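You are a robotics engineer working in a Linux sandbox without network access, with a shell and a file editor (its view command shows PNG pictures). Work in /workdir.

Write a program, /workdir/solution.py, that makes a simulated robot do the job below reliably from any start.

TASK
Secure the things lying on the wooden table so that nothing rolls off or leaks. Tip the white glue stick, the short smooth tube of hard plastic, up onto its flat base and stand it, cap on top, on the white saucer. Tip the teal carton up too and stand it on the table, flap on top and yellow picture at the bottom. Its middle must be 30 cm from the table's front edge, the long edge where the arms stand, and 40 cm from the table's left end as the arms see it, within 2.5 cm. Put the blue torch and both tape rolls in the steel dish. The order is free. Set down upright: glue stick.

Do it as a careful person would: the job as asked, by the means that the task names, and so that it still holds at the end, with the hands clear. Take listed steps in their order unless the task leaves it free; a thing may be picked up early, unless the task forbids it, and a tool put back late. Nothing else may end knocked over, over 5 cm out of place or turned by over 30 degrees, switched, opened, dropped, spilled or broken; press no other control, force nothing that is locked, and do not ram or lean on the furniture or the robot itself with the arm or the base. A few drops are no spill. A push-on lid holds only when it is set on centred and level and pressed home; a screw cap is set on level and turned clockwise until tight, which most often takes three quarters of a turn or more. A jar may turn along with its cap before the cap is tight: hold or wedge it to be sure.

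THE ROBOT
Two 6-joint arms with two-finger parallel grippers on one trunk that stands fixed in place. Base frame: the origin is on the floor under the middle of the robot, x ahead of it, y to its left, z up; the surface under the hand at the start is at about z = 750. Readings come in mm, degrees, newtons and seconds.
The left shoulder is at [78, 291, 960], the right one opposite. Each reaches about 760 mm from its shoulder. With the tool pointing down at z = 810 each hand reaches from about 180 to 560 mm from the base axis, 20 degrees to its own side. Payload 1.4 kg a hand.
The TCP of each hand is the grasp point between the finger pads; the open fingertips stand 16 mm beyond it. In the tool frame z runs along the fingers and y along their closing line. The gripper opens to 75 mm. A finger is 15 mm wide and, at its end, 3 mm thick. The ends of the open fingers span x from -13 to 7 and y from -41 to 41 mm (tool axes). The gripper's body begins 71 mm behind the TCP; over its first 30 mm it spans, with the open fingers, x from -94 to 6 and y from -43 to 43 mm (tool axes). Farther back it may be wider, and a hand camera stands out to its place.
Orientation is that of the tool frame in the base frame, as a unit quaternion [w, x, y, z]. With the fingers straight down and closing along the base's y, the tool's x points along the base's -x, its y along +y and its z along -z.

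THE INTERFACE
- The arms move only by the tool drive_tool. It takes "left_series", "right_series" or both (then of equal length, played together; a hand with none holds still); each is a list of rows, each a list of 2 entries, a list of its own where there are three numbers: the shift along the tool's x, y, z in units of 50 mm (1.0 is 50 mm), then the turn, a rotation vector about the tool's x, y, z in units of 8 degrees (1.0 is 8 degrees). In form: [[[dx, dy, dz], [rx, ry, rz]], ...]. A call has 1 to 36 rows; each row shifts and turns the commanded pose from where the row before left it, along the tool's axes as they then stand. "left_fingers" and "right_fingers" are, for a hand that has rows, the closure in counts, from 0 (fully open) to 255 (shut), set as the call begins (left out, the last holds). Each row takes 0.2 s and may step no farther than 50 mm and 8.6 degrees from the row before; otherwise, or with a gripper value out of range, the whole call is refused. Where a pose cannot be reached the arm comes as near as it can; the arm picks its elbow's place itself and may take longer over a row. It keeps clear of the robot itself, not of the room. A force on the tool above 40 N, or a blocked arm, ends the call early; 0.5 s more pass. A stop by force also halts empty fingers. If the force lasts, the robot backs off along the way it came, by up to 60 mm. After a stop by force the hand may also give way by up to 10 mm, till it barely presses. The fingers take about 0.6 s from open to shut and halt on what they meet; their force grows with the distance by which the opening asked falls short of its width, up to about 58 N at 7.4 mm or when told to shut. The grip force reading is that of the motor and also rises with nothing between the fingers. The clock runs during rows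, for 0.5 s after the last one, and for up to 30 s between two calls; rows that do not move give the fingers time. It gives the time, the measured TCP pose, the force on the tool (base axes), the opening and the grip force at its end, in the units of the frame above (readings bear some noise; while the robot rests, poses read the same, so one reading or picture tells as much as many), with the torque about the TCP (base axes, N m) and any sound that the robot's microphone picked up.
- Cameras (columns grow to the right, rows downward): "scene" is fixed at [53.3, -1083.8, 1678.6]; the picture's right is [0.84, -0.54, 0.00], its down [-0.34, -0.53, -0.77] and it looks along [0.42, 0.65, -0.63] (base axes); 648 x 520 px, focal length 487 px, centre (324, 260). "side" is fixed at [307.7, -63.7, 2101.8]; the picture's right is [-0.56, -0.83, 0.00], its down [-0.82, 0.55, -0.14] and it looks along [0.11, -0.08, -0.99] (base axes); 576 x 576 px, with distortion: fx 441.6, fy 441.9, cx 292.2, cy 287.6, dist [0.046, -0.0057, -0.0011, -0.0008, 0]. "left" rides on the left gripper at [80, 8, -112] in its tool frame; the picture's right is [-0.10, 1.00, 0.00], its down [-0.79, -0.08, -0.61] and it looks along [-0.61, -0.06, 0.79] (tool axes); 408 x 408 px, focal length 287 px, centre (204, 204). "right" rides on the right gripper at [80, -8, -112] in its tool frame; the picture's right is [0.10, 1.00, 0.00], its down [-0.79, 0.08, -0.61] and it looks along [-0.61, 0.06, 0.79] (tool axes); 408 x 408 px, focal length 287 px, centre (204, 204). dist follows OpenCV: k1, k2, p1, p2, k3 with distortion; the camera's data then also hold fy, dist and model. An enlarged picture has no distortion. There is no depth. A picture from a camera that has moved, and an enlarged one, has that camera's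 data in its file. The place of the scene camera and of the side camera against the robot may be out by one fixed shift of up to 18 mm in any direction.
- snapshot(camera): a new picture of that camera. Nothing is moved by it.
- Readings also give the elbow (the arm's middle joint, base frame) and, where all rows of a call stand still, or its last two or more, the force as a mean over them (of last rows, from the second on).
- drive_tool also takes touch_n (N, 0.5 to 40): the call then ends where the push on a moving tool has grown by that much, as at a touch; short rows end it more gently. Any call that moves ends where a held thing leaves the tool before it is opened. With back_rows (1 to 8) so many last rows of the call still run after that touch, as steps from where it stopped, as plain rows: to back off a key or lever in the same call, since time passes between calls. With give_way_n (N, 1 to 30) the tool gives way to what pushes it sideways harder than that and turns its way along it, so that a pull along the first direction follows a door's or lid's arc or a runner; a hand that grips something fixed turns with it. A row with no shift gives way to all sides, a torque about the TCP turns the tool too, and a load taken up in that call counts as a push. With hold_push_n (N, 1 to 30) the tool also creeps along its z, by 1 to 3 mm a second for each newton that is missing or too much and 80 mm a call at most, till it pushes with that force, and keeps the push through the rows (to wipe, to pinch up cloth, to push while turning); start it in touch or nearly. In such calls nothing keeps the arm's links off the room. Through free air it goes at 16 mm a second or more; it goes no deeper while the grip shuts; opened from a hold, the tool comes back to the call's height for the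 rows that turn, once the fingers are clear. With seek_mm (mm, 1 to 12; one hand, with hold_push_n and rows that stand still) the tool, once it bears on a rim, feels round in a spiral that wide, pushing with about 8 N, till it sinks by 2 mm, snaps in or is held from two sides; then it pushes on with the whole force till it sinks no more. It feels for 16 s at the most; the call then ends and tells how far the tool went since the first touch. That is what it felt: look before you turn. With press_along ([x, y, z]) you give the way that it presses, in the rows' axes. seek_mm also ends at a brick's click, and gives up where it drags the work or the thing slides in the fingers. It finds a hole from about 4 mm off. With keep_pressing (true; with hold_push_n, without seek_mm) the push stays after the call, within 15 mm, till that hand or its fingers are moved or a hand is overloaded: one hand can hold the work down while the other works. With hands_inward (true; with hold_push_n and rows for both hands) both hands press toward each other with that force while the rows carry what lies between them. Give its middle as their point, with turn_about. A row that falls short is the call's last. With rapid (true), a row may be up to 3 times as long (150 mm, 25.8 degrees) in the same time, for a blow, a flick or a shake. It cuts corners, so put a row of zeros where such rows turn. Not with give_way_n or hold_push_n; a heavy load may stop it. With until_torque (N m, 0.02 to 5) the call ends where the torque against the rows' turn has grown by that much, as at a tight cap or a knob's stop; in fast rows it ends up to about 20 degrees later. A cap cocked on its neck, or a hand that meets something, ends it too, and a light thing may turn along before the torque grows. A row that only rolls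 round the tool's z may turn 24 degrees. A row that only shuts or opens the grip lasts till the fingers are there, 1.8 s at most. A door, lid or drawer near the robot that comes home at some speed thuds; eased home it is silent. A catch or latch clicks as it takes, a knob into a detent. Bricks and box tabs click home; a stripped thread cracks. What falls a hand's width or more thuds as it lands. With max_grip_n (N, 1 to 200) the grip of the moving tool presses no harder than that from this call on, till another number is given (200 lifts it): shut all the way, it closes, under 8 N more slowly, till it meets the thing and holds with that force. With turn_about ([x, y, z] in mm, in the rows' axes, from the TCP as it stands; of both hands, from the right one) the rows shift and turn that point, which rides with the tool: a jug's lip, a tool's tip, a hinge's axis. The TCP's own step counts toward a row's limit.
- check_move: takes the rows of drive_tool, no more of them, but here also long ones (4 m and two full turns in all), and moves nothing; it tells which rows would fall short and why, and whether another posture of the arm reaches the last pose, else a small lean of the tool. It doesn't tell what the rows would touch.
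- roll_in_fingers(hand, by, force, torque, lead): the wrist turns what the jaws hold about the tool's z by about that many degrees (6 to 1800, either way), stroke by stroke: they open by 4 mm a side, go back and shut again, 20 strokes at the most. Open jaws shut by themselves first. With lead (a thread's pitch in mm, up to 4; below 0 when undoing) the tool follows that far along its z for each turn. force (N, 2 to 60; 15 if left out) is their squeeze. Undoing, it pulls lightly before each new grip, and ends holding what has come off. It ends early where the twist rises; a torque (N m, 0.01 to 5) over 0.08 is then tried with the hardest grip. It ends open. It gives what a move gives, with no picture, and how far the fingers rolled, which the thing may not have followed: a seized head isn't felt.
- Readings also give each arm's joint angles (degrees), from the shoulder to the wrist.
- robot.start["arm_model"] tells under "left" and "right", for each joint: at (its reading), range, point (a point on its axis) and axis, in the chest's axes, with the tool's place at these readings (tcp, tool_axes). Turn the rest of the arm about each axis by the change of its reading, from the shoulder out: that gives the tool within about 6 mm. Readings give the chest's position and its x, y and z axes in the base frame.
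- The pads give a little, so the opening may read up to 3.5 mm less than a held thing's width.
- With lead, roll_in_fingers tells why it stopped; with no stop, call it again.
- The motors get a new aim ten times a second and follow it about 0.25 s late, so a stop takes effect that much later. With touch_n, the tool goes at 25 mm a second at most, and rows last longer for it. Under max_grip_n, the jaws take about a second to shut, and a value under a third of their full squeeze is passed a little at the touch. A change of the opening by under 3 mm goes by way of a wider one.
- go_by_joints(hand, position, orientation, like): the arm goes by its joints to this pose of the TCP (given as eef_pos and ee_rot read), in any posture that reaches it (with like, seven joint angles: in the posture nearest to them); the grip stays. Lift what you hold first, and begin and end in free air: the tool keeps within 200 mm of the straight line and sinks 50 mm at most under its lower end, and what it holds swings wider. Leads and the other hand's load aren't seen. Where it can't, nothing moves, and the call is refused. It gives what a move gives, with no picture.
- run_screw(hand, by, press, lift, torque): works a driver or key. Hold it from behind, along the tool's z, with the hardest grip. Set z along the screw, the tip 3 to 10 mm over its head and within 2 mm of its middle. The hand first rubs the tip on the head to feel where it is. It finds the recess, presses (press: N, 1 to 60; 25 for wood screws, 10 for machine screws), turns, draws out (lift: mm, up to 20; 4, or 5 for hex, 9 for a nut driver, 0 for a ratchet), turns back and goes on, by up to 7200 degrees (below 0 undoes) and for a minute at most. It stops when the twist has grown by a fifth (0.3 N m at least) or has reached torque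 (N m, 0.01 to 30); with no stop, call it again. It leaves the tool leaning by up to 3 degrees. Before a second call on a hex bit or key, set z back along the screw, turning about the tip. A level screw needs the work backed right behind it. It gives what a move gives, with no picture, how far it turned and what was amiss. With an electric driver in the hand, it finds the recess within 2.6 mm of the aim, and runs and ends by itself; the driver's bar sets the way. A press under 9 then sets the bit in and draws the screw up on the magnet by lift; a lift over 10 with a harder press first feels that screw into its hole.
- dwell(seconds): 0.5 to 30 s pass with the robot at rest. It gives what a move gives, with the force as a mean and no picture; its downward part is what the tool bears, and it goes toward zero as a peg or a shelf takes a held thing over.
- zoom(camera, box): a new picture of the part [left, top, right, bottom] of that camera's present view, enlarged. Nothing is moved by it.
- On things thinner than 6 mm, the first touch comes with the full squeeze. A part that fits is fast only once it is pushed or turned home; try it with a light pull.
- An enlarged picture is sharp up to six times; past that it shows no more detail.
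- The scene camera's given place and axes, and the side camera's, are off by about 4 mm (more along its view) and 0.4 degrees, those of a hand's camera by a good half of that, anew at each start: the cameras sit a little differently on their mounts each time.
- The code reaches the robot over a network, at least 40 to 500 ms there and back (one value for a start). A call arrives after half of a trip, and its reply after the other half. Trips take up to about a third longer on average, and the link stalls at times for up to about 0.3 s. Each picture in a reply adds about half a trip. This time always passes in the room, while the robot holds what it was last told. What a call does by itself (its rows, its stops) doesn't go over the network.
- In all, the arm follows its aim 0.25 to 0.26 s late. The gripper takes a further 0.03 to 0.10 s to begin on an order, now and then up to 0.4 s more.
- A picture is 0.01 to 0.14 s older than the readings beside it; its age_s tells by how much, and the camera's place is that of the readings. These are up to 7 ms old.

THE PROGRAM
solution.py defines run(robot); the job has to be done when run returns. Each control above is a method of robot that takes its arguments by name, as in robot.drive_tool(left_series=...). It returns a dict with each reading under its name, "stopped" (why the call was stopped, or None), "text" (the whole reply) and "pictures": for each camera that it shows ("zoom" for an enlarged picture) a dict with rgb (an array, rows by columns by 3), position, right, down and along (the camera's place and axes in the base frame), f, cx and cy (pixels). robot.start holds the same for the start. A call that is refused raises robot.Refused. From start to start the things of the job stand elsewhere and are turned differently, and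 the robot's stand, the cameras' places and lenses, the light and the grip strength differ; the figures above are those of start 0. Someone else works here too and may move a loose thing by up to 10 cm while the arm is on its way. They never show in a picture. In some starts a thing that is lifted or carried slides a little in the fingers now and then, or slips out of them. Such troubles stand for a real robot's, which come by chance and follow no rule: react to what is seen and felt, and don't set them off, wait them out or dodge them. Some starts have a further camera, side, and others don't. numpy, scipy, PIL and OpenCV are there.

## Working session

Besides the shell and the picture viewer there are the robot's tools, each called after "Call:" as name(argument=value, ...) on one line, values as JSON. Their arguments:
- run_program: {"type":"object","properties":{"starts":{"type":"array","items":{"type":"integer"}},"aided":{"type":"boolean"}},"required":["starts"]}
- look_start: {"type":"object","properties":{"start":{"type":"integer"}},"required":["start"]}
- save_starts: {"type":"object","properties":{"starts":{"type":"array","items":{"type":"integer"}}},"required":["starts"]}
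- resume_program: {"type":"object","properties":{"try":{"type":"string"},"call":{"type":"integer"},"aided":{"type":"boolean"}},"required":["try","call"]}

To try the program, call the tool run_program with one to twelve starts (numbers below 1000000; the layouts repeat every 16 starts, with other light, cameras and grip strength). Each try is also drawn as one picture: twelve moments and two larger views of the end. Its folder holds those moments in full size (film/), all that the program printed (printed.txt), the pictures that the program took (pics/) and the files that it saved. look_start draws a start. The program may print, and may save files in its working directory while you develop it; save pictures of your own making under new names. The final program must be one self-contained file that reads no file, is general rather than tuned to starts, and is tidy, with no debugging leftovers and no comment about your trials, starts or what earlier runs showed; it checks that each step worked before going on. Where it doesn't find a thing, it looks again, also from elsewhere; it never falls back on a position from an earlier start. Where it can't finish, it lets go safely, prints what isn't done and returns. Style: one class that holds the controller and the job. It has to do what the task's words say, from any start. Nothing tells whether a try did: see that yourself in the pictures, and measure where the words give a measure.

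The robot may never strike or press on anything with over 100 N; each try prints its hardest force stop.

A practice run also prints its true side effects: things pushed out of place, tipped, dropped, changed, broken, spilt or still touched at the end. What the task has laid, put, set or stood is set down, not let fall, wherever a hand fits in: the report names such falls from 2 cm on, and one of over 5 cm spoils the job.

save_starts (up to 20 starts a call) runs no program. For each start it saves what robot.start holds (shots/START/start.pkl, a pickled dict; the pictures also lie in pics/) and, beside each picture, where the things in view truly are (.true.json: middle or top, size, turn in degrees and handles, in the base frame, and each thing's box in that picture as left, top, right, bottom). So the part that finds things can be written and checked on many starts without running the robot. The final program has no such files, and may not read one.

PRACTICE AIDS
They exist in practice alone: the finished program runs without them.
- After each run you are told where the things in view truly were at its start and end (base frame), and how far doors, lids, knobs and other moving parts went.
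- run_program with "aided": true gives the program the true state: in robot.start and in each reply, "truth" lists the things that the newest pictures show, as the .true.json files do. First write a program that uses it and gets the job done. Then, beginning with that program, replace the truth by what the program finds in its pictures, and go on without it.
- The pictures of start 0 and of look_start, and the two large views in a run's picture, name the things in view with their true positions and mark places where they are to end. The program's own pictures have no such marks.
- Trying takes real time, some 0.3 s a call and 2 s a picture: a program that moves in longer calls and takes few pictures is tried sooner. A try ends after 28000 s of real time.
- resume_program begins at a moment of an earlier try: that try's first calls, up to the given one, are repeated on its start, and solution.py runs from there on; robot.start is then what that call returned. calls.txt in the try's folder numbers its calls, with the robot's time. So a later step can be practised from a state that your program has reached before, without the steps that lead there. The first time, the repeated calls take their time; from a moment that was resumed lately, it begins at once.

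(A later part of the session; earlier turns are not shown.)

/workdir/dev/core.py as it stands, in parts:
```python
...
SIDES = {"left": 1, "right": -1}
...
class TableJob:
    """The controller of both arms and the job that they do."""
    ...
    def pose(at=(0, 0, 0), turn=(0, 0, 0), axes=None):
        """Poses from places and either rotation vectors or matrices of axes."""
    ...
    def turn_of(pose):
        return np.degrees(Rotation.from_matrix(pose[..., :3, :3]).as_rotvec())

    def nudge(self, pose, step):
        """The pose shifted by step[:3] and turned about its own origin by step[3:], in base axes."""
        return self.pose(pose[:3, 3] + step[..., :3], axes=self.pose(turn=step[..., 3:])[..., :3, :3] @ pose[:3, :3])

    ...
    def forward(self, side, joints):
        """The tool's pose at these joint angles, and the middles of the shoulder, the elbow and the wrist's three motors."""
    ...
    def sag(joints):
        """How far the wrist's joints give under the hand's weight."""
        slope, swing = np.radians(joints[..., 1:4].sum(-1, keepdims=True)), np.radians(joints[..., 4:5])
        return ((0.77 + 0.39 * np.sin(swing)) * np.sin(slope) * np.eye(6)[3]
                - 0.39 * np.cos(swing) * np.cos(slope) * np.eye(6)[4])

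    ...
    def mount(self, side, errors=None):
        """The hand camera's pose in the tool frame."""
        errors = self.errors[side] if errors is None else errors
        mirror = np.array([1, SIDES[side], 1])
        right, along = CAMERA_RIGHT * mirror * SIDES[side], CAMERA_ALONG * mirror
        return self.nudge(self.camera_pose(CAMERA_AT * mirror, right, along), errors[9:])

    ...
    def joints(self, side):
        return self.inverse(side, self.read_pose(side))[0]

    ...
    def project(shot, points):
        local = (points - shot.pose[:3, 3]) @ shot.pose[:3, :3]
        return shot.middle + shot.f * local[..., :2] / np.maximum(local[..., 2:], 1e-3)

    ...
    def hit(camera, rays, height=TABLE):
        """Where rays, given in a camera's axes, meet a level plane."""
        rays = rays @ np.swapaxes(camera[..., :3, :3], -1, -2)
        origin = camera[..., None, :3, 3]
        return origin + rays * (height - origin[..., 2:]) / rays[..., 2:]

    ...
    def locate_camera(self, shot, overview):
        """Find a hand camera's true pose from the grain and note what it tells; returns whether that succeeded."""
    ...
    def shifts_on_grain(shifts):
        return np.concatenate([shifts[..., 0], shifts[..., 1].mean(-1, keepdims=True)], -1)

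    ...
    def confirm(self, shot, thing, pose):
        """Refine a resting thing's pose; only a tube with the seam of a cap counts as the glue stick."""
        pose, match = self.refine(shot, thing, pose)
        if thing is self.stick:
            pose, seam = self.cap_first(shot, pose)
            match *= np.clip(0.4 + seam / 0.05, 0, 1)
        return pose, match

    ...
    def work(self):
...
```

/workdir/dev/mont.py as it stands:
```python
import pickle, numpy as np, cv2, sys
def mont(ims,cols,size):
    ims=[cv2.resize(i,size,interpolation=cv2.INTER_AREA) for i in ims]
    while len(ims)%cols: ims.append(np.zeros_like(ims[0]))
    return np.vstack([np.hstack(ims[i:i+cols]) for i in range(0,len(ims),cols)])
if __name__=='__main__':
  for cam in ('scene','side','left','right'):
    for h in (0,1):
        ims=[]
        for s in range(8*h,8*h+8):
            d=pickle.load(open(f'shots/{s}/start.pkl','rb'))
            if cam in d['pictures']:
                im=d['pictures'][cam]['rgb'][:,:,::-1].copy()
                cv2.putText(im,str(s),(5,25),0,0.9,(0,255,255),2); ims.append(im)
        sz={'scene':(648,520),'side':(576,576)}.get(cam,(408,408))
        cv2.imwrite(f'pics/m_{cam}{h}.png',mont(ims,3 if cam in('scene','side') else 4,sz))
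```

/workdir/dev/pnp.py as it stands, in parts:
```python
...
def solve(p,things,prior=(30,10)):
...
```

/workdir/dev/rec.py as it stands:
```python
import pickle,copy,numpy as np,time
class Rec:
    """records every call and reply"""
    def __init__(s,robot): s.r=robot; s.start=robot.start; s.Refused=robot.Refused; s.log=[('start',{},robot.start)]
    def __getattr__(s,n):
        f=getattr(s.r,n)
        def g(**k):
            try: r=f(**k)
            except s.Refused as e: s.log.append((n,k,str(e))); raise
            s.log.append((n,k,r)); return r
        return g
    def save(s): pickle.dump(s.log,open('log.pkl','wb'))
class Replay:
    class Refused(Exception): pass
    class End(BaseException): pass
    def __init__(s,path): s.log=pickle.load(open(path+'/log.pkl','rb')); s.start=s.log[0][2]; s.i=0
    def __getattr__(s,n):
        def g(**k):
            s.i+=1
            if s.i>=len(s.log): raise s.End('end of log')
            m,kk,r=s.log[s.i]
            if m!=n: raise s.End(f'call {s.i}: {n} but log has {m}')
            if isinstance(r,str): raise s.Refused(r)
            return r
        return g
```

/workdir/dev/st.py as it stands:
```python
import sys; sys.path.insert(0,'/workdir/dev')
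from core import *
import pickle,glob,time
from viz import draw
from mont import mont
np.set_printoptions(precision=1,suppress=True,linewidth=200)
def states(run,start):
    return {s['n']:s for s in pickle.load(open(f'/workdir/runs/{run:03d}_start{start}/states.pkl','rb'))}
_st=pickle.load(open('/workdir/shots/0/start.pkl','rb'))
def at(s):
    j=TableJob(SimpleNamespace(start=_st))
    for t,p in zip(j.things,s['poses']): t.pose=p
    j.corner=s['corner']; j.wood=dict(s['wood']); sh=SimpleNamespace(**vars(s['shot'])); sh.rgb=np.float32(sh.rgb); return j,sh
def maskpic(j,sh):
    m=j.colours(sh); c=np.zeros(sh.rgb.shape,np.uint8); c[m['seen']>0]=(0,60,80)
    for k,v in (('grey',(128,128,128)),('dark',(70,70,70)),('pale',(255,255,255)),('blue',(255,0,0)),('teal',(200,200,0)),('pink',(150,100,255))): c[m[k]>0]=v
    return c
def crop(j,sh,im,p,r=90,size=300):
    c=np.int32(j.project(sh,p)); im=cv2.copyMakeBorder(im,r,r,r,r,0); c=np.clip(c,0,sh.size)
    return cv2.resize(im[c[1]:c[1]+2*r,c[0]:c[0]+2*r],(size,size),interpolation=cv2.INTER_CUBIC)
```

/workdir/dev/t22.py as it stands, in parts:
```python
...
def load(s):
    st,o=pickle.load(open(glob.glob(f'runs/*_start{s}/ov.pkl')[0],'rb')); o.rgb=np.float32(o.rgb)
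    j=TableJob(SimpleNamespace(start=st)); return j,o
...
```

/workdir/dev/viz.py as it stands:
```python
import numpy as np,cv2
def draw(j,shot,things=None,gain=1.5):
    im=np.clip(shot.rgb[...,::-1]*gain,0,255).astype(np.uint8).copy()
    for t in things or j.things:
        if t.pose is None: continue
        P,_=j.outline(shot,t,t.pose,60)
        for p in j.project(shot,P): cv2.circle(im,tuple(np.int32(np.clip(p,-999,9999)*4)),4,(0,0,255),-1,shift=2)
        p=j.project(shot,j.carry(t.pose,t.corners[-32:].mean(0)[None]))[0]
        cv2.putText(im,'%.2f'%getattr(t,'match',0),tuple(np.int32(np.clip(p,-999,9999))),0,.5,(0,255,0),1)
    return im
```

View /workdir/pics/t.png

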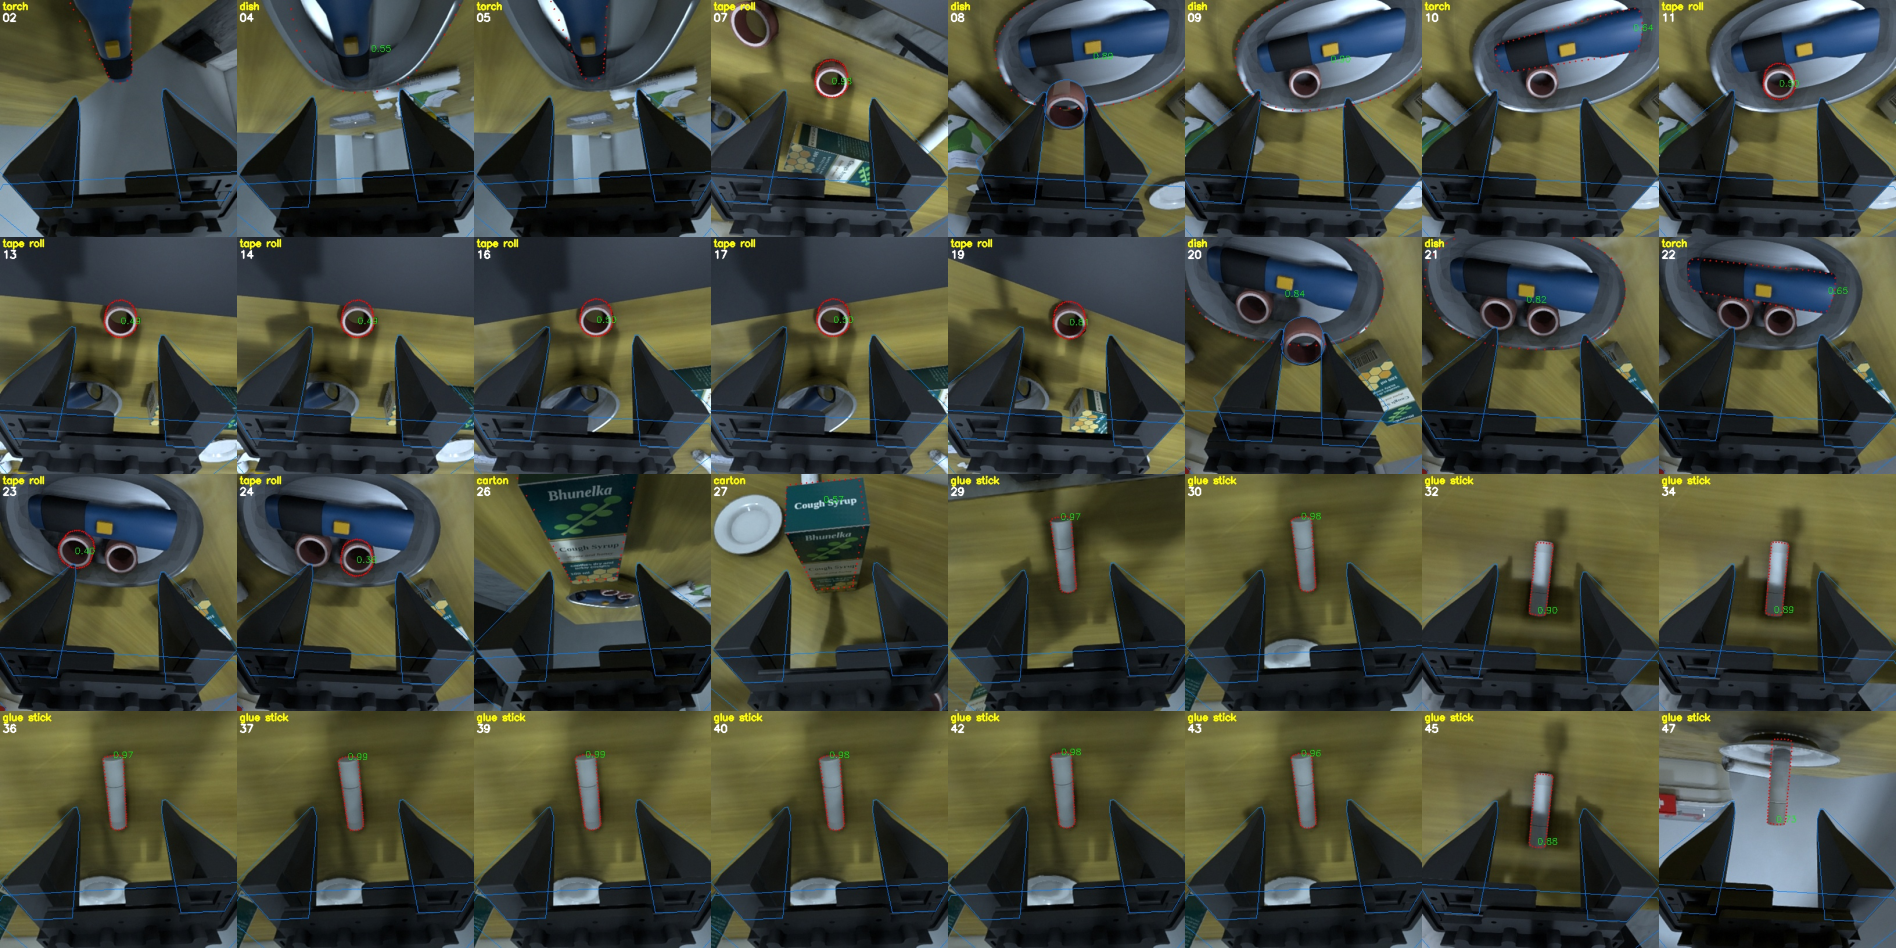

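```bash
cd /workdir/dev; cat src/*.py > core.py; cp core.py core10.py; cat > t30.py <<'E'
import sys,importlib; sys.path.insert(0,'/workdir/dev')
from rec import Replay
import pickle,copy,io,contextlib
run=int(sys.argv[1]); C=importlib.import_module('core%d'%run); globals().update({k:v for k,v in vars(C).items() if not k.startswith('__')})
np.set_printoptions(precision=1,suppress=True,linewidth=200)
for s in sys.argv[2:]:
    out=[]; keep={}
    class D(TableJob):
        def calibrate(s_,o):
            super().calibrate(o); s_.ov=o; keep.update(errors=copy.deepcopy(s_.errors),cam=s_.camera_error,tips=s_.fingertips,ov=SimpleNamespace(**{k:v for k,v in vars(o).items() if k not in('rgb','masks','light')}),
               sights=[SimpleNamespace(**{k:v for k,v in vars(x).items() if k not in('rgb','masks','light')}) for x in s_.sights])
        def look(s_,camera,thing=None):
            sh=super().look(camera,thing)
            if camera in SIDES:
                t=SimpleNamespace(**vars(sh)); ok=s_.locate_camera(t,s_.ov); M=np.linalg.inv(s_.mount(camera))
                a,b=sh.pose@M,t.pose@M; held=s_.move.thing.name if s_.move and s_.move.held else ''
                if hasattr(t,'rays'):
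                    print(s,camera[0],int(ok),sh.joints.round(),a[:3,3].round(),'d',(b-a)[:3,3],s_.turn_of(b@np.linalg.inv(a)),held,file=sys.stderr)
                    t=SimpleNamespace(**{k:v for k,v in vars(t).items() if k not in('rgb','masks','light')}); t.ok=ok; t.held=held; out.append(t)
            return sh
    try:
        with contextlib.redirect_stdout(io.StringIO()): D(Replay(f'/workdir/runs/{run:03d}_start{s}')).work()
    except Replay.End as e: print(e)
    pickle.dump((keep,out),open(f'/workdir/dev/cal_{run}_{s}.pkl','wb'))
E
(OMP_NUM_THREADS=1 python3 t30.py 10 16 18 > a.txt 2>&1 &  OMP_NUM_THREADS=1 python3 t30.py 10 17 19 > b.txt 2>&1; wait); cat a.txt b.txt | cut -c1-140
```

```text
Traceback (most recent call last):
  File "/workdir/dev/t30.py", line 22, in <module>
    with contextlib.redirect_stdout(io.StringIO()): D(Replay(f'/workdir/runs/{run:03d}_start{s}')).work()
                                                                             ^^^^^^^^^
TypeError: unsupported format string passed to function.__format__
Traceback (most recent call last):
  File "/workdir/dev/t30.py", line 22, in <module>
    with contextlib.redirect_stdout(io.StringIO()): D(Replay(f'/workdir/runs/{run:03d}_start{s}')).work()
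                                                                             ^^^^^^^^^
TypeError: unsupported format string passed to function.__format__
```

```bash
cd /workdir/dev; sed -i 's/run=int(sys.argv\[1\])/RUN=int(sys.argv[1])/; s/%run)/%RUN)/; s/{run:03d}/{RUN:03d}/; s/cal_{run}/cal_{RUN}/' t30.py; (OMP_NUM_THREADS=1 python3 t30.py 10 16 18 > a.txt 2>&1 &  OMP_NUM_THREADS=1 python3 t30.py 10 17 19 > b.txt 2>&1; wait); cat a.txt b.txt | cut -c1-140
```

```text
16 l 1 [ 68.  43.  69.  34. 107.  23.] [ 300. -188.  896.] d [ 0.8  0.5 -6.7] [ 0.6 -0.5 -0.3] 
16 l 1 [ 18.   4. 112.  63.  92.  17.] [298. 218. 932.] d [-2.3  0.8  0.2] [-0.1 -0.2 -0.1] 
16 r 0 [ 61.  62.  53.  25. 106.  16.] [385. 225. 827.] d [ 2.6 27.3 -6.7] [ 0.8 -0.8  1.7] 
16 r 1 [  -1.   24.  115.   47.   46. -104.] [ 386. -227.  833.] d [-0.7  0.   0.3] [-0.1 -0.5  0.1] torch
16 r 1 [  -1.   26.  115.   47.   45. -104.] [ 384. -225.  827.] d [ 0.2  0.1 -0. ] [ 0.5 -0.2  0.1] 
16 r 1 [ 49.  24. 114.  43.  88. -30.] [267. -91. 824.] d [ 1.2 -1.5 -0.5] [-0.3  0.4 -0.2] 
16 r 1 [ 13.  23. 112.  46.  88.  13.] [ 349. -222.  834.] d [-1.1  0.4  0.7] [ 0.3 -0.2  0.2] tape roll
16 r 1 [ 13.  24. 113.  44.  88.  14.] [ 349. -222.  829.] d [-1.1 -0.8  0.3] [ 0.3 -0.1 -0. ] 
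16 r 1 [ 52.  25. 111.  30.  86. -12.] [285. -17. 827.] d [ 1.  -0.5 -1.1] [-0.8  0.  -0.3] 
16 r 1 [  5.  10. 129.  27.  89.   1.] [ 355. -272.  835.] d [-1.2 -0.3  0.1] [ 0.5 -0.3  0.4] tape roll
16 r 1 [  5.  11. 128.  27.  90.   1.] [ 357. -273.  832.] d [-1.7 -1.1  0.8] [ 0.5 -0.2  0.2] 
16 l 1 [ 37.  34. 100.  22.  65. -47.] [403.   0. 825.] d [ 1.7  3.3 -1.6] [ 0.2 -0.4  0.1] 
16 l 1 [ 17.  73.  43.  53.  36. 101.] [552.  -3. 856.] d [ 0.3  0.4 -1.8] [-0.1  0.3  0. ] 
16 l 1 [ 33.  23. 115.  40.  92.  34.] [305. 124. 821.] d [-1.1  2.2 -1.4] [ 0.2 -0.2  0.2] 
16 l 1 [ 33.  31. 102.  45.  93.  17.] [346. 117. 821.] d [-0.4  1.9 -1.1] [ 0.  -0.1 -0.1] 
16 r 1 [ 69.  60.  62.  57. 118. -97.] [343. 118. 820.] d [ 1.7 -0.1 -4.7] [-1.5 -0.7 -0.3] 
16 r 0 [ 45.  68.  45.   9. 111.   9.] [576. 152. 857.] d [  3.5 -65.1  -9.9] [ 5.2 -3.2  9.7] glue stick
16 r 0 [ 48.  58.  71.  -6. 112.  10.] [530. 136. 828.] d [-2.3 -8.4 -1.7] [ 1.2 -0.1  3.5] 
16 l 1 [20. 39. 68. 53. 98. 18.] [520. 155. 914.] d [-0.1  1.   1. ] [-0.2  0.1 -0. ] 
18 r 1 [ 54.  59.  56.  28. 104.  18.] [428. 166. 830.] d [ 3.5 -5.5 -5.1] [-0.7 -0.2  0.1] 
18 r 1 [  7.  22. 118.  18. 121.  51.] [ 439. -316.  830.] d [3.5 6.  2.6] [ 0.6  1.4 -0. ] torch
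18 r 1 [  7.  23. 118.  17. 122.  51.] [ 440. -316.  825.] d [1.5 3.  1.5] [0.3 0.5 0.1] 
18 r 0 [ 53.  34.  97.  49.  89. -53.] [296. -31. 824.] d [ 4.9 12.1 -3.3] [ 0.1  1.1 -0.3] 
18 r 0 [ -0.  33.  97.  50.  90. -47.] [ 408. -336.  832.] d [ 1.1 -1.9  0.7] [ 0.5 -0.3  0.1] tape roll
18 r 1 [ -1.  32.  97.  49.  89. -48.] [ 411. -339.  833.] d [ 1. -2. -0.] [ 0.6 -0.1 -0.1] 
18 r 0 [  34.    5.  137.   38.   84. -103.] [ 271. -189.  824.] d [ 1.6 -4.9 -0.5] [ 0.1 -0.5 -0.4] 
18 r 1 [  5.  24. 107.  44.  87. -32.] [ 382. -293.  844.] d [ 0.7 -1.9  0.1] [ 0.6 -0.3  0.1] tape roll
18 r 1 [  4.  24. 108.  42.  87. -32.] [ 382. -295.  838.] d [ 0.9 -1.2  0. ] [ 0.3 -0.1  0.1] 
18 r 1 [ 46.  61.  53.  77. 100. -45.] [392. -42. 823.] d [ 3.3 -4.  -2.7] [-0.4 -0.3 -0.4] 
18 l 1 [ 40.  29. 106.  44.  90.  39.] [292.  65. 823.] d [ 2.1  1.  -1.7] [ 0.2 -0.2  0.1] 
18 l 0 [38. 37. 94. 49. 90. 22.] [329.  62. 820.] d [ 2.   1.9 -0.5] [0.2 0.2 0.2] 
18 r 1 [  68.   45.   91.   39.  119. -100.] [328.  60. 820.] d [ 3.9 -4.7 -4.6] [-1.4 -0.5 -0.1] 
18 r 1 [43. 69. 44.  6. 92. -0.] [568. 171. 858.] d [ 1.  -0.4 -4.3] [-0.8 -0.7  0. ] glue stick
18 r 1 [ 43.  57.  75. -15.  92.  -0.] [531. 139. 827.] d [  1.6 -10.4  -2.7] [-0.8  0.1  0.1] 
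17 l 1 [  6.  18. 126.   5. 115.  41.] [438. 308. 826.] d [ 1.3  1.3 -0.5] [ 0.  -0.4  0.5] 
17 l 1 [60. 60. 54. 26. 95.  8.] [ 368. -224.  831.] d [ 4.2  1.9 -4.8] [ 0.4 -0.2  0. ] torch
17 l 1 [60. 60. 54. 25. 95.  9.] [ 370. -228.  835.] d [ 2.8  0.8 -6.1] [ 0.3 -0.4 -0.4] 
17 r 1 [ 52.  23. 113.  41.  90.  40.] [232. -48. 826.] d [ 1.8 -3.  -1.4] [-0.6 -0.1 -0.2] 
17 r 1 [16. 33. 96. 48. 90. -5.] [ 402. -210.  833.] d [ 0.6  1.3 -1.9] [ 0.5 -0.5  0.3] tape roll
17 r 1 [16. 33. 96. 49. 90. -5.] [ 400. -210.  834.] d [ 1.1 -0.5 -1. ] [ 0.3 -0.  -0.1] 
17 r 1 [ 42.   7. 135.  35.  90.  46.] [ 205. -133.  825.] d [ 0.8 -2.  -1. ] [-0.2 -0.1 -0.1] 
17 r 0 [ 40.   5. 138.  34.  90.  58.] [ 205. -134.  825.] d [ 0.7 -7.  -0.8] [ 1.  -0.   0.8] 
17 r 1 [ 44.   9. 134.  35.  90.  32.] [ 205. -134.  824.] d [ 0.6 -4.2 -0.8] [0.  0.2 0. ] 
17 r 1 [ 27.  29. 102.  45.  90. -17.] [ 368. -166.  832.] d [ 0.7  0.7 -0.4] [ 0.1 -0.1  0.2] tape roll
17 r 1 [ 26.  30. 102.  46.  91. -17.] [ 369. -167.  831.] d [ 1.1 -1.  -0.9] [ 0.2 -0.   0.2] 
17 l 1 [ 40.  26. 114.  14.  63. -43.] [343.   4. 823.] d [ 4.2  2.1 -1.6] [ 0.  -0.1 -0. ] 
17 l 1 [ 61.  71.  44.  65. 144. -87.] [450. -69. 864.] d [ 3.5  2.4 -3.8] [ 0.8 -0.   0.2] 
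17 l 1 [ 37.  16. 126.  36.  89.  38.] [247. 122. 818.] d [ 1.8  1.3 -0.6] [0.1 0.  0.1] 
17 l 1 [ 23.  22. 117.  40.  89.  24.] [313. 174. 821.] d [1.  0.6 0. ] [-0.1  0.3 -0. ] 
17 r 1 [  75.   58.   66.   44.  119. -105.] [313. 179. 822.] d [ 5.3 -0.6 -5.4] [-1.3 -0.2 -0.1] 
17 r 1 [  75.   58.   65.   45.  119. -104.] [313. 178. 822.] d [ 5.7 -0.5 -5.6] [-1.3 -0.1 -0.1] 
17 l 1 [ 22.  21. 118.  39.  89.  25.] [311. 177. 820.] d [1.5 0.7 1.5] [0.1 0.4 0.3] 
17 l 1 [ 22.  21. 118.  40.  90.  24.] [310. 179. 821.] d [1.2 0.8 0.1] [0.  0.3 0.2] 
17 l 1 [ 22.  21. 119.  38.  89.  23.] [312. 179. 819.] d [1.4 1.4 1.5] [0.1 0.4 0.3] 
17 l 1 [ 23.  22. 118.  39.  88.  24.] [311. 174. 819.] d [ 0.7  0.4 -0. ] [0.  0.1 0.1] 
17 l 1 [ 22.  21. 118.  39.  89.  24.] [313. 178. 821.] d [1.4 0.9 1.3] [0.1 0.3 0.3] 
17 l 1 [ 23.  22. 117.  40.  89.  24.] [312. 175. 822.] d [1.  0.4 0.2] [0.1 0.3 0. ] 
17 r 0 [  74.   59.   60.   50.  114. -104.] [311. 180. 821.] d [  7.9 -25.5  -3.7] [-1.9  1.9  0.2] 
19 l 1 [-10.  39.  91.  45.  54. -77.] [480. 315. 827.] d [-0.6  2.1  0.8] [ 0.1 -0.2 -0. ] 
19 l 1 [ 56.  65.  45.  39.  69. -27.] [ 354. -213.  830.] d [2.  8.9 2.1] [ 0.   1.3 -0.1] torch
19 r 0 [ 54.  57.  54.  53. 105.  51.] [378. 112. 827.] d [ 2.6  0.2 -1.9] [-0.4 -0.1 -0.1] 
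19 r 1 [ 13.  15. 122.  21.  98.  24.] [ 392. -225.  837.] d [-0.4  3.7 -1.2] [ 0.2 -0.3  0.2] tape roll
19 r 1 [ 13.  15. 124.  19.  98.  24.] [ 390. -228.  831.] d [-0.8  2.5 -1.4] [ 0.4 -0.2  0.4] 
19 r 0 [ 51.  29. 104.  42.  85. -69.] [308. -34. 825.] d [ 1.  -0.6 -1.1] [-0.7 -1.5 -0.1] 
19 r 1 [ 20.  29. 101.  40.  90.  11.] [ 394. -170.  833.] d [-0.4  2.5 -0.6] [0.1 0.1 0.2] tape roll
19 r 1 [ 20.  30. 100.  42.  90.  11.] [ 395. -170.  834.] d [-0.2  1.6 -1.6] [ 0.2 -0.   0.1] 
19 l 1 [ 13.  40. 102.  29.  58. 109.] [437.  87. 821.] d [1.1 3.5 0.5] [-0.2 -0.3  0.2] 
19 l 1 [ 16.  56.  57.  34.  44. -46.] [576.  53. 875.] d [ 0.8  0.9 -1.1] [ 0.3 -0.2 -0. ] 
19 l 1 [ 31.   9. 139.  -0. 107.  28.] [348. 163. 822.] d [-0.   5.2 -2.3] [-0.4 -0.6 -0.5] 
19 l 1 [ -4.  63.  61.  46.  37. 104.] [578. 184. 856.] d [0.2 2.1 0.3] [-0.3 -0.3 -0.1] glue stick
19 l 1 [-9. 69. 57. 52. 35. 95.] [573. 227. 830.] d [ 0.   2.1 -0.2] [-0.4 -0.2 -0. ] 
```

```bash
cd /workdir/dev; cat > t31.py <<'E'
from st import *
import sys
D=[pickle.load(open(f,'rb')) for f in sorted(glob.glob('cal_*.pkl'))]
j=TableJob(SimpleNamespace(start=pickle.load(open('/workdir/shots/0/start.pkl','rb'))))
def feats(q):
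    r=np.radians(q); a=r[:,1]; b=a+r[:,2]-np.radians(13.76); c=r[:,1:4].sum(1); sw=r[:,4]
    return np.sin(a),np.sin(b),np.sin(c),np.sin(c)*np.sin(sw),np.cos(sw)*np.cos(c),np.cos(sw)
def tool(side,q,e,g):
    s1,s2,s3,s4,s5,s6=feats(q); sg=SIDES[side]
    qq=q+e[:6]+j.sag(q)
    qq[:,1]+=g[0]*s1+g[1]*s2+g[2]*s4; qq[:,2]+=g[3]*s2+g[4]*s4; qq[:,3]+=g[5]*s3+g[6]*s4; qq[:,4]+=g[7]*s5
    qq+=(q-[30,35,95,40,90,0])/100*(g[8:14]+e[15:21])
    T=j.forward(side,qq)[0]; sh=np.array([60,300*sg,960.])
    return j.pose(e[6:9]+sh)@j.pose(turn=np.array([sg*g[14]+e[21],g[15]+e[22],0]))@j.pose(-sh)@T
def stacks(S,side): 
    S=[s for s in S if s.camera==side]; return [np.array([getattr(s,n) for s in S]) for n in('joints','rays','seen','gain')] if S else None
def res(side,st,e,g,cam,ov):
    q,rays,seen,gain=st; m=j.mount(side,e[:15])
    sh=j.hit(tool(side,q,e,g)@m,rays)-j.hit(j.nudge(ov.stated,cam),seen)
    return (j.shifts_on_grain(sh)[:,None]@gain)[:,0]
def spread(gain,tilt): return np.r_[[1.]*3,[4.]*3,[15.]*3,[2.5]*3,[.25]*3,[gain]*6,[tilt]*2]
def one(k,ST,v,g,sp):
    P=[v[46:]/([10.]*3+[.4]*3)]
    for i,side in enumerate(SIDES):
        e=v[23*i:23*i+23]*(sp>0); m=j.mount(side,e[:15]); P+=[v[23*i:23*i+23]/np.where(sp>0,sp,1),res(side,ST[i],e,g,v[46:],k['ov']).ravel()]
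        for tip,ray in k['tips'][side]:
            l=(tip-m[:3,3])@m[:3,:3]; P.append((l[:2]/l[2]-ray)/.002)
    return np.concatenate(P)
def v0(k): return np.r_[k['errors']['left'],np.zeros(8),k['errors']['right'],np.zeros(8),k['cam']]
def fit(k,S,g,sp):
    ST=[stacks(S,s) for s in SIDES]
    return least_squares(lambda v:one(k,ST,v,g,sp),v0(k),loss='soft_l1',f_scale=2,x_scale='jac',ftol=1e-4)
def pooled(gs,sp):
    STs=[[stacks(k['sights']+[h for h in H if h.ok],s) for s in SIDES] for k,H in D]; g=np.zeros(16); V=[v0(k) for k,H in D]
    for it in range(6):
        A=np.diag(1/np.where(gs>0,gs,1e-4)**2); b=-A@g; sub=[]; cost=0
        for (k,H),ST,v in zip(D,STs,V):
            x=np.r_[v,g]; f=lambda x:one(k,ST,x[:52],x[52:],sp); r=f(x); J=np.array([(f(x+1e-3*d)-r)/1e-3 for d in np.eye(68)]).T
            w=1/np.sqrt(1+(r/2)**2); Hh=J.T@(J*w[:,None]); gr=-J.T@(w*r); Hi=np.linalg.inv(Hh[:52,:52]); cost+=4*(np.sqrt(1+(r/2)**2)-1).sum()
            A+=Hh[52:,52:]-Hh[52:,:52]@Hi@Hh[:52,52:]; b+=gr[52:]-Hh[52:,:52]@Hi@gr[:52]; sub.append((Hi,Hh[:52,52:],gr[:52]))
        dg=np.linalg.solve(A,b); g=g+dg; V=[v+Hi@(gr-B@dg) for v,(Hi,B,gr) in zip(V,sub)]
    return g,cost,V
def heldout(g,sp):
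    R=[]
    for k,H in D:
        v=fit(k,k['sights'],g,sp).x
        for i,side in enumerate(SIDES):
            st=stacks([h for h in H if h.ok],side)
            if st: R.append(res(side,st,v[23*i:23*i+23],g,v[46:],k['ov'])*([.8]*3+[.15]*3))
    R=np.vstack(R); return np.sqrt((R**2).mean(0)).round(2),abs(R).max(0)
if __name__=='__main__':
  np.set_printoptions(precision=2)
  Z16=np.zeros(16)
  for name,gs,sp in (('base',Z16,spread(0,0)),('sag',np.r_[[1]*8,[0]*8],spread(0,0)),('sag+tilt shared',np.r_[[1]*8,[0]*6,1,1],spread(0,0)),('sag+gain shared',np.r_[[1]*14,0,0],spread(0,0)),
      ('sag, tilt each',np.r_[[1]*8,[0]*8],spread(0,.5)),('sag, gain each',np.r_[[1]*8,[0]*8],spread(1,0))):
    g,c,V=pooled(gs,sp); print(name,round(c),g,'\n   held out',*heldout(g,sp),flush=True)
E
python3 t31.py
```

```text
base 699 [ 0.  0.  0.  0.  0. -0. -0. -0. -0.  0. -0.  0. -0.  0.  0. -0.] 
   held out [1.98 2.81 2.4  0.52 0.39 0.22] [ 5.68 10.39  6.72  1.47  1.4   0.54]
sag 622 [ 1.08 -1.19 -0.05  0.24  0.3  -0.34 -0.16  0.05 -0.    0.    0.   -0.    0.    0.    0.   -0.  ] 
   held out [1.65 2.91 1.98 0.45 0.44 0.21] [ 4.05 11.05  5.92  1.16  1.64  0.54]
sag+tilt shared 431 [ 0.45  0.04 -0.22 -0.26  0.33 -0.03 -0.41 -0.29 -0.    0.    0.   -0.    0.    0.   -0.   -1.16] 
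   held out [1.49 2.41 1.46 0.26 0.39 0.21] [3.25 9.79 6.84 0.66 1.67 0.77]
sag+gain shared 607 [ 0.65 -0.4   0.03  0.35  0.15 -0.12 -0.04 -0.29 -0.3   1.    0.75  0.39  0.54  0.07  0.   -0.  ] 
   held out [1.4  2.75 1.82 0.45 0.43 0.21] [ 3.74 10.61  5.68  1.2   1.63  0.56]
sag, tilt each 425 [ 0.47 -0.1  -0.22 -0.15  0.36  0.01 -0.49 -0.15 -0.    0.    0.   -0.    0.    0.    0.   -0.  ] 
   held out [1.56 2.37 1.32 0.26 0.39 0.22] [3.75 9.36 5.54 0.72 1.74 0.83]
sag, gain each 562 [ 1.01 -0.7  -0.06  0.24  0.28 -0.03 -0.32 -0.16 -0.    0.    0.    0.    0.    0.    0.   -0.  ] 
   held out [1.65 2.64 2.1  0.57 0.52 0.21] [ 5.5  10.15  5.7   1.33  1.47  0.67]
```

```bash
cd /workdir/dev; cat > t32.py <<'E'
from t31 import *
np.set_printoptions(precision=2)
for name,gs,sp in (('tilt each 2',np.zeros(16),spread(0,2)),('sag, tilt each 2',np.r_[[1]*8,[0]*8],spread(0,2)),('sag small, tilt each',np.r_[[.5,0,0,0,0,0,.5,0],[0]*6,0,2],spread(0,.4)),('tilt only',np.r_[[0]*14,0,2],spread(0,.4))):
    g,c,V=pooled(gs,sp); print(name,round(c),g,'\n   held out',*heldout(g,sp),flush=True)
    if 'sag,' in name or 'only' in name:
      for v in V: print('   ',v[:9],v[21:23],'|',v[23:32],v[44:46])
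E
python3 t32.py
```

```text
tilt each 2 435 [ 0.  0. -0.  0. -0. -0. -0. -0. -0.  0. -0.  0. -0.  0.  0. -0.] 
   held out [1.33 2.29 1.63 0.26 0.36 0.23] [3.07 8.53 6.06 0.57 1.56 0.86]
sag, tilt each 2 412 [ 0.45  0.01 -0.23 -0.23  0.35  0.03 -0.5  -0.17 -0.    0.    0.   -0.    0.    0.   -0.   -0.  ] 
   held out [1.53 2.34 1.72 0.24 0.38 0.23] [3.45 8.94 6.84 0.6  1.74 0.89]
    [-0.77  0.58  0.78  0.82 -2.28 -0.24 10.43 -0.94  0.36] [-0.08 -1.27] | [ 0.76  0.51  0.82 -1.    1.64  4.58  4.57 -6.68  1.45] [ 0.04 -1.24]
    [ 0.12  0.41 -0.04  1.95  0.74 -0.98 -0.33 -2.98 -0.7 ] [ 0.11 -0.82] | [-0.29  0.12  0.99  2.56 -0.74 -3.55  6.16 -0.06  0.05] [-0.14 -1.03]
    [ 0.23  0.18  0.06  2.16 -0.21  1.5   1.99 -1.79 -4.05] [-0.15 -1.11] | [-0.41  1.1   0.02  0.82  0.01  1.78 -5.62 -5.87 -1.66] [ 0.09 -1.62]
    [ -0.55  -0.35   0.62  -0.44  -1.76  -3.68 -10.99  -0.05   1.65] [ 0.13 -0.28] | [ 0.31  0.39  1.08  3.27  0.44  1.21  6.88 -4.73 -0.65] [ 0.04 -1.37]
sag small, tilt each 419 [ 0.38 -0.   -0.   -0.   -0.   -0.   -0.28 -0.   -0.    0.    0.   -0.   -0.    0.    0.   -1.07] 
   held out [1.56 2.41 1.52 0.25 0.38 0.22] [3.65 9.39 6.78 0.6  1.75 0.82]
tilt only 437 [ 0.   0.  -0.   0.  -0.  -0.  -0.  -0.  -0.   0.  -0.   0.  -0.   0.   0.  -1.1] 
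   held out [1.32 2.32 1.57 0.27 0.36 0.22] [3.08 8.83 6.2  0.59 1.54 0.81]
    [-0.84  1.01  0.42  0.68 -2.29 -0.31 10.09 -0.6   1.62] [-0.02 -0.08] | [ 0.75  0.91  0.59 -1.18  1.56  4.57  4.82 -6.61  2.41] [-0.07 -0.16]
    [ 0.02  0.92 -0.36  1.76  0.61 -1.09 -0.49 -2.73  0.57] [0.19 0.23] | [-0.33  0.59  0.75  2.37 -0.84 -3.6   6.44  0.1   1.37] [-0.22  0.02]
    [ 0.19  0.53 -0.13  2.   -0.29  1.44  2.53 -1.8  -3.19] [-0.07 -0.  ] | [-0.45  1.44 -0.19  0.63 -0.07  1.77 -5.15 -6.03 -0.73] [ 0.   -0.49]
    [-0.51  0.17  0.25 -0.53 -1.62 -3.69 -9.1  -0.17  2.08] [0.03 0.81] | [ 0.27  0.72  0.73  3.12  0.36  1.22  8.23 -5.69  0.06] [-0.08 -0.2 ]
```

```bash
cd /workdir/dev; python3 - <<'E'
from st import *
ims=[]
for s in (16,17,18,19):
    for n,v in states(10,s).items():
        if v['tag']!='tape roll': continue
        j,sh=at(v); m=v['move']
        cand=[j.confirm(sh,r,r.pose) for r in j.rolls if r.pose is not None and np.all(abs(j.project(sh,r.pose[:3,3])-204)<190)]
        for p,mt in cand:
            key=(s,tuple(np.int32(p[:2,3])),tuple(np.int32(sh.joints)))
            if mt<0.75 and key not in [i[0] for i in ims]:
                t=SimpleNamespace(**{**vars(j.rolls[0]),'pose':p,'match':mt})
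                ims.append((key,crop(j,sh,draw(j,sh,[t],gain=2),p[:3,3],55,230),crop(j,sh,maskpic(j,sh),p[:3,3],55,230)))
print(len(ims)); ims=ims[:20]
cv2.imwrite('/workdir/pics/t.png',mont([x for i in ims for x in i[1:]],8,(230,230)))
E
```

```text
18
```

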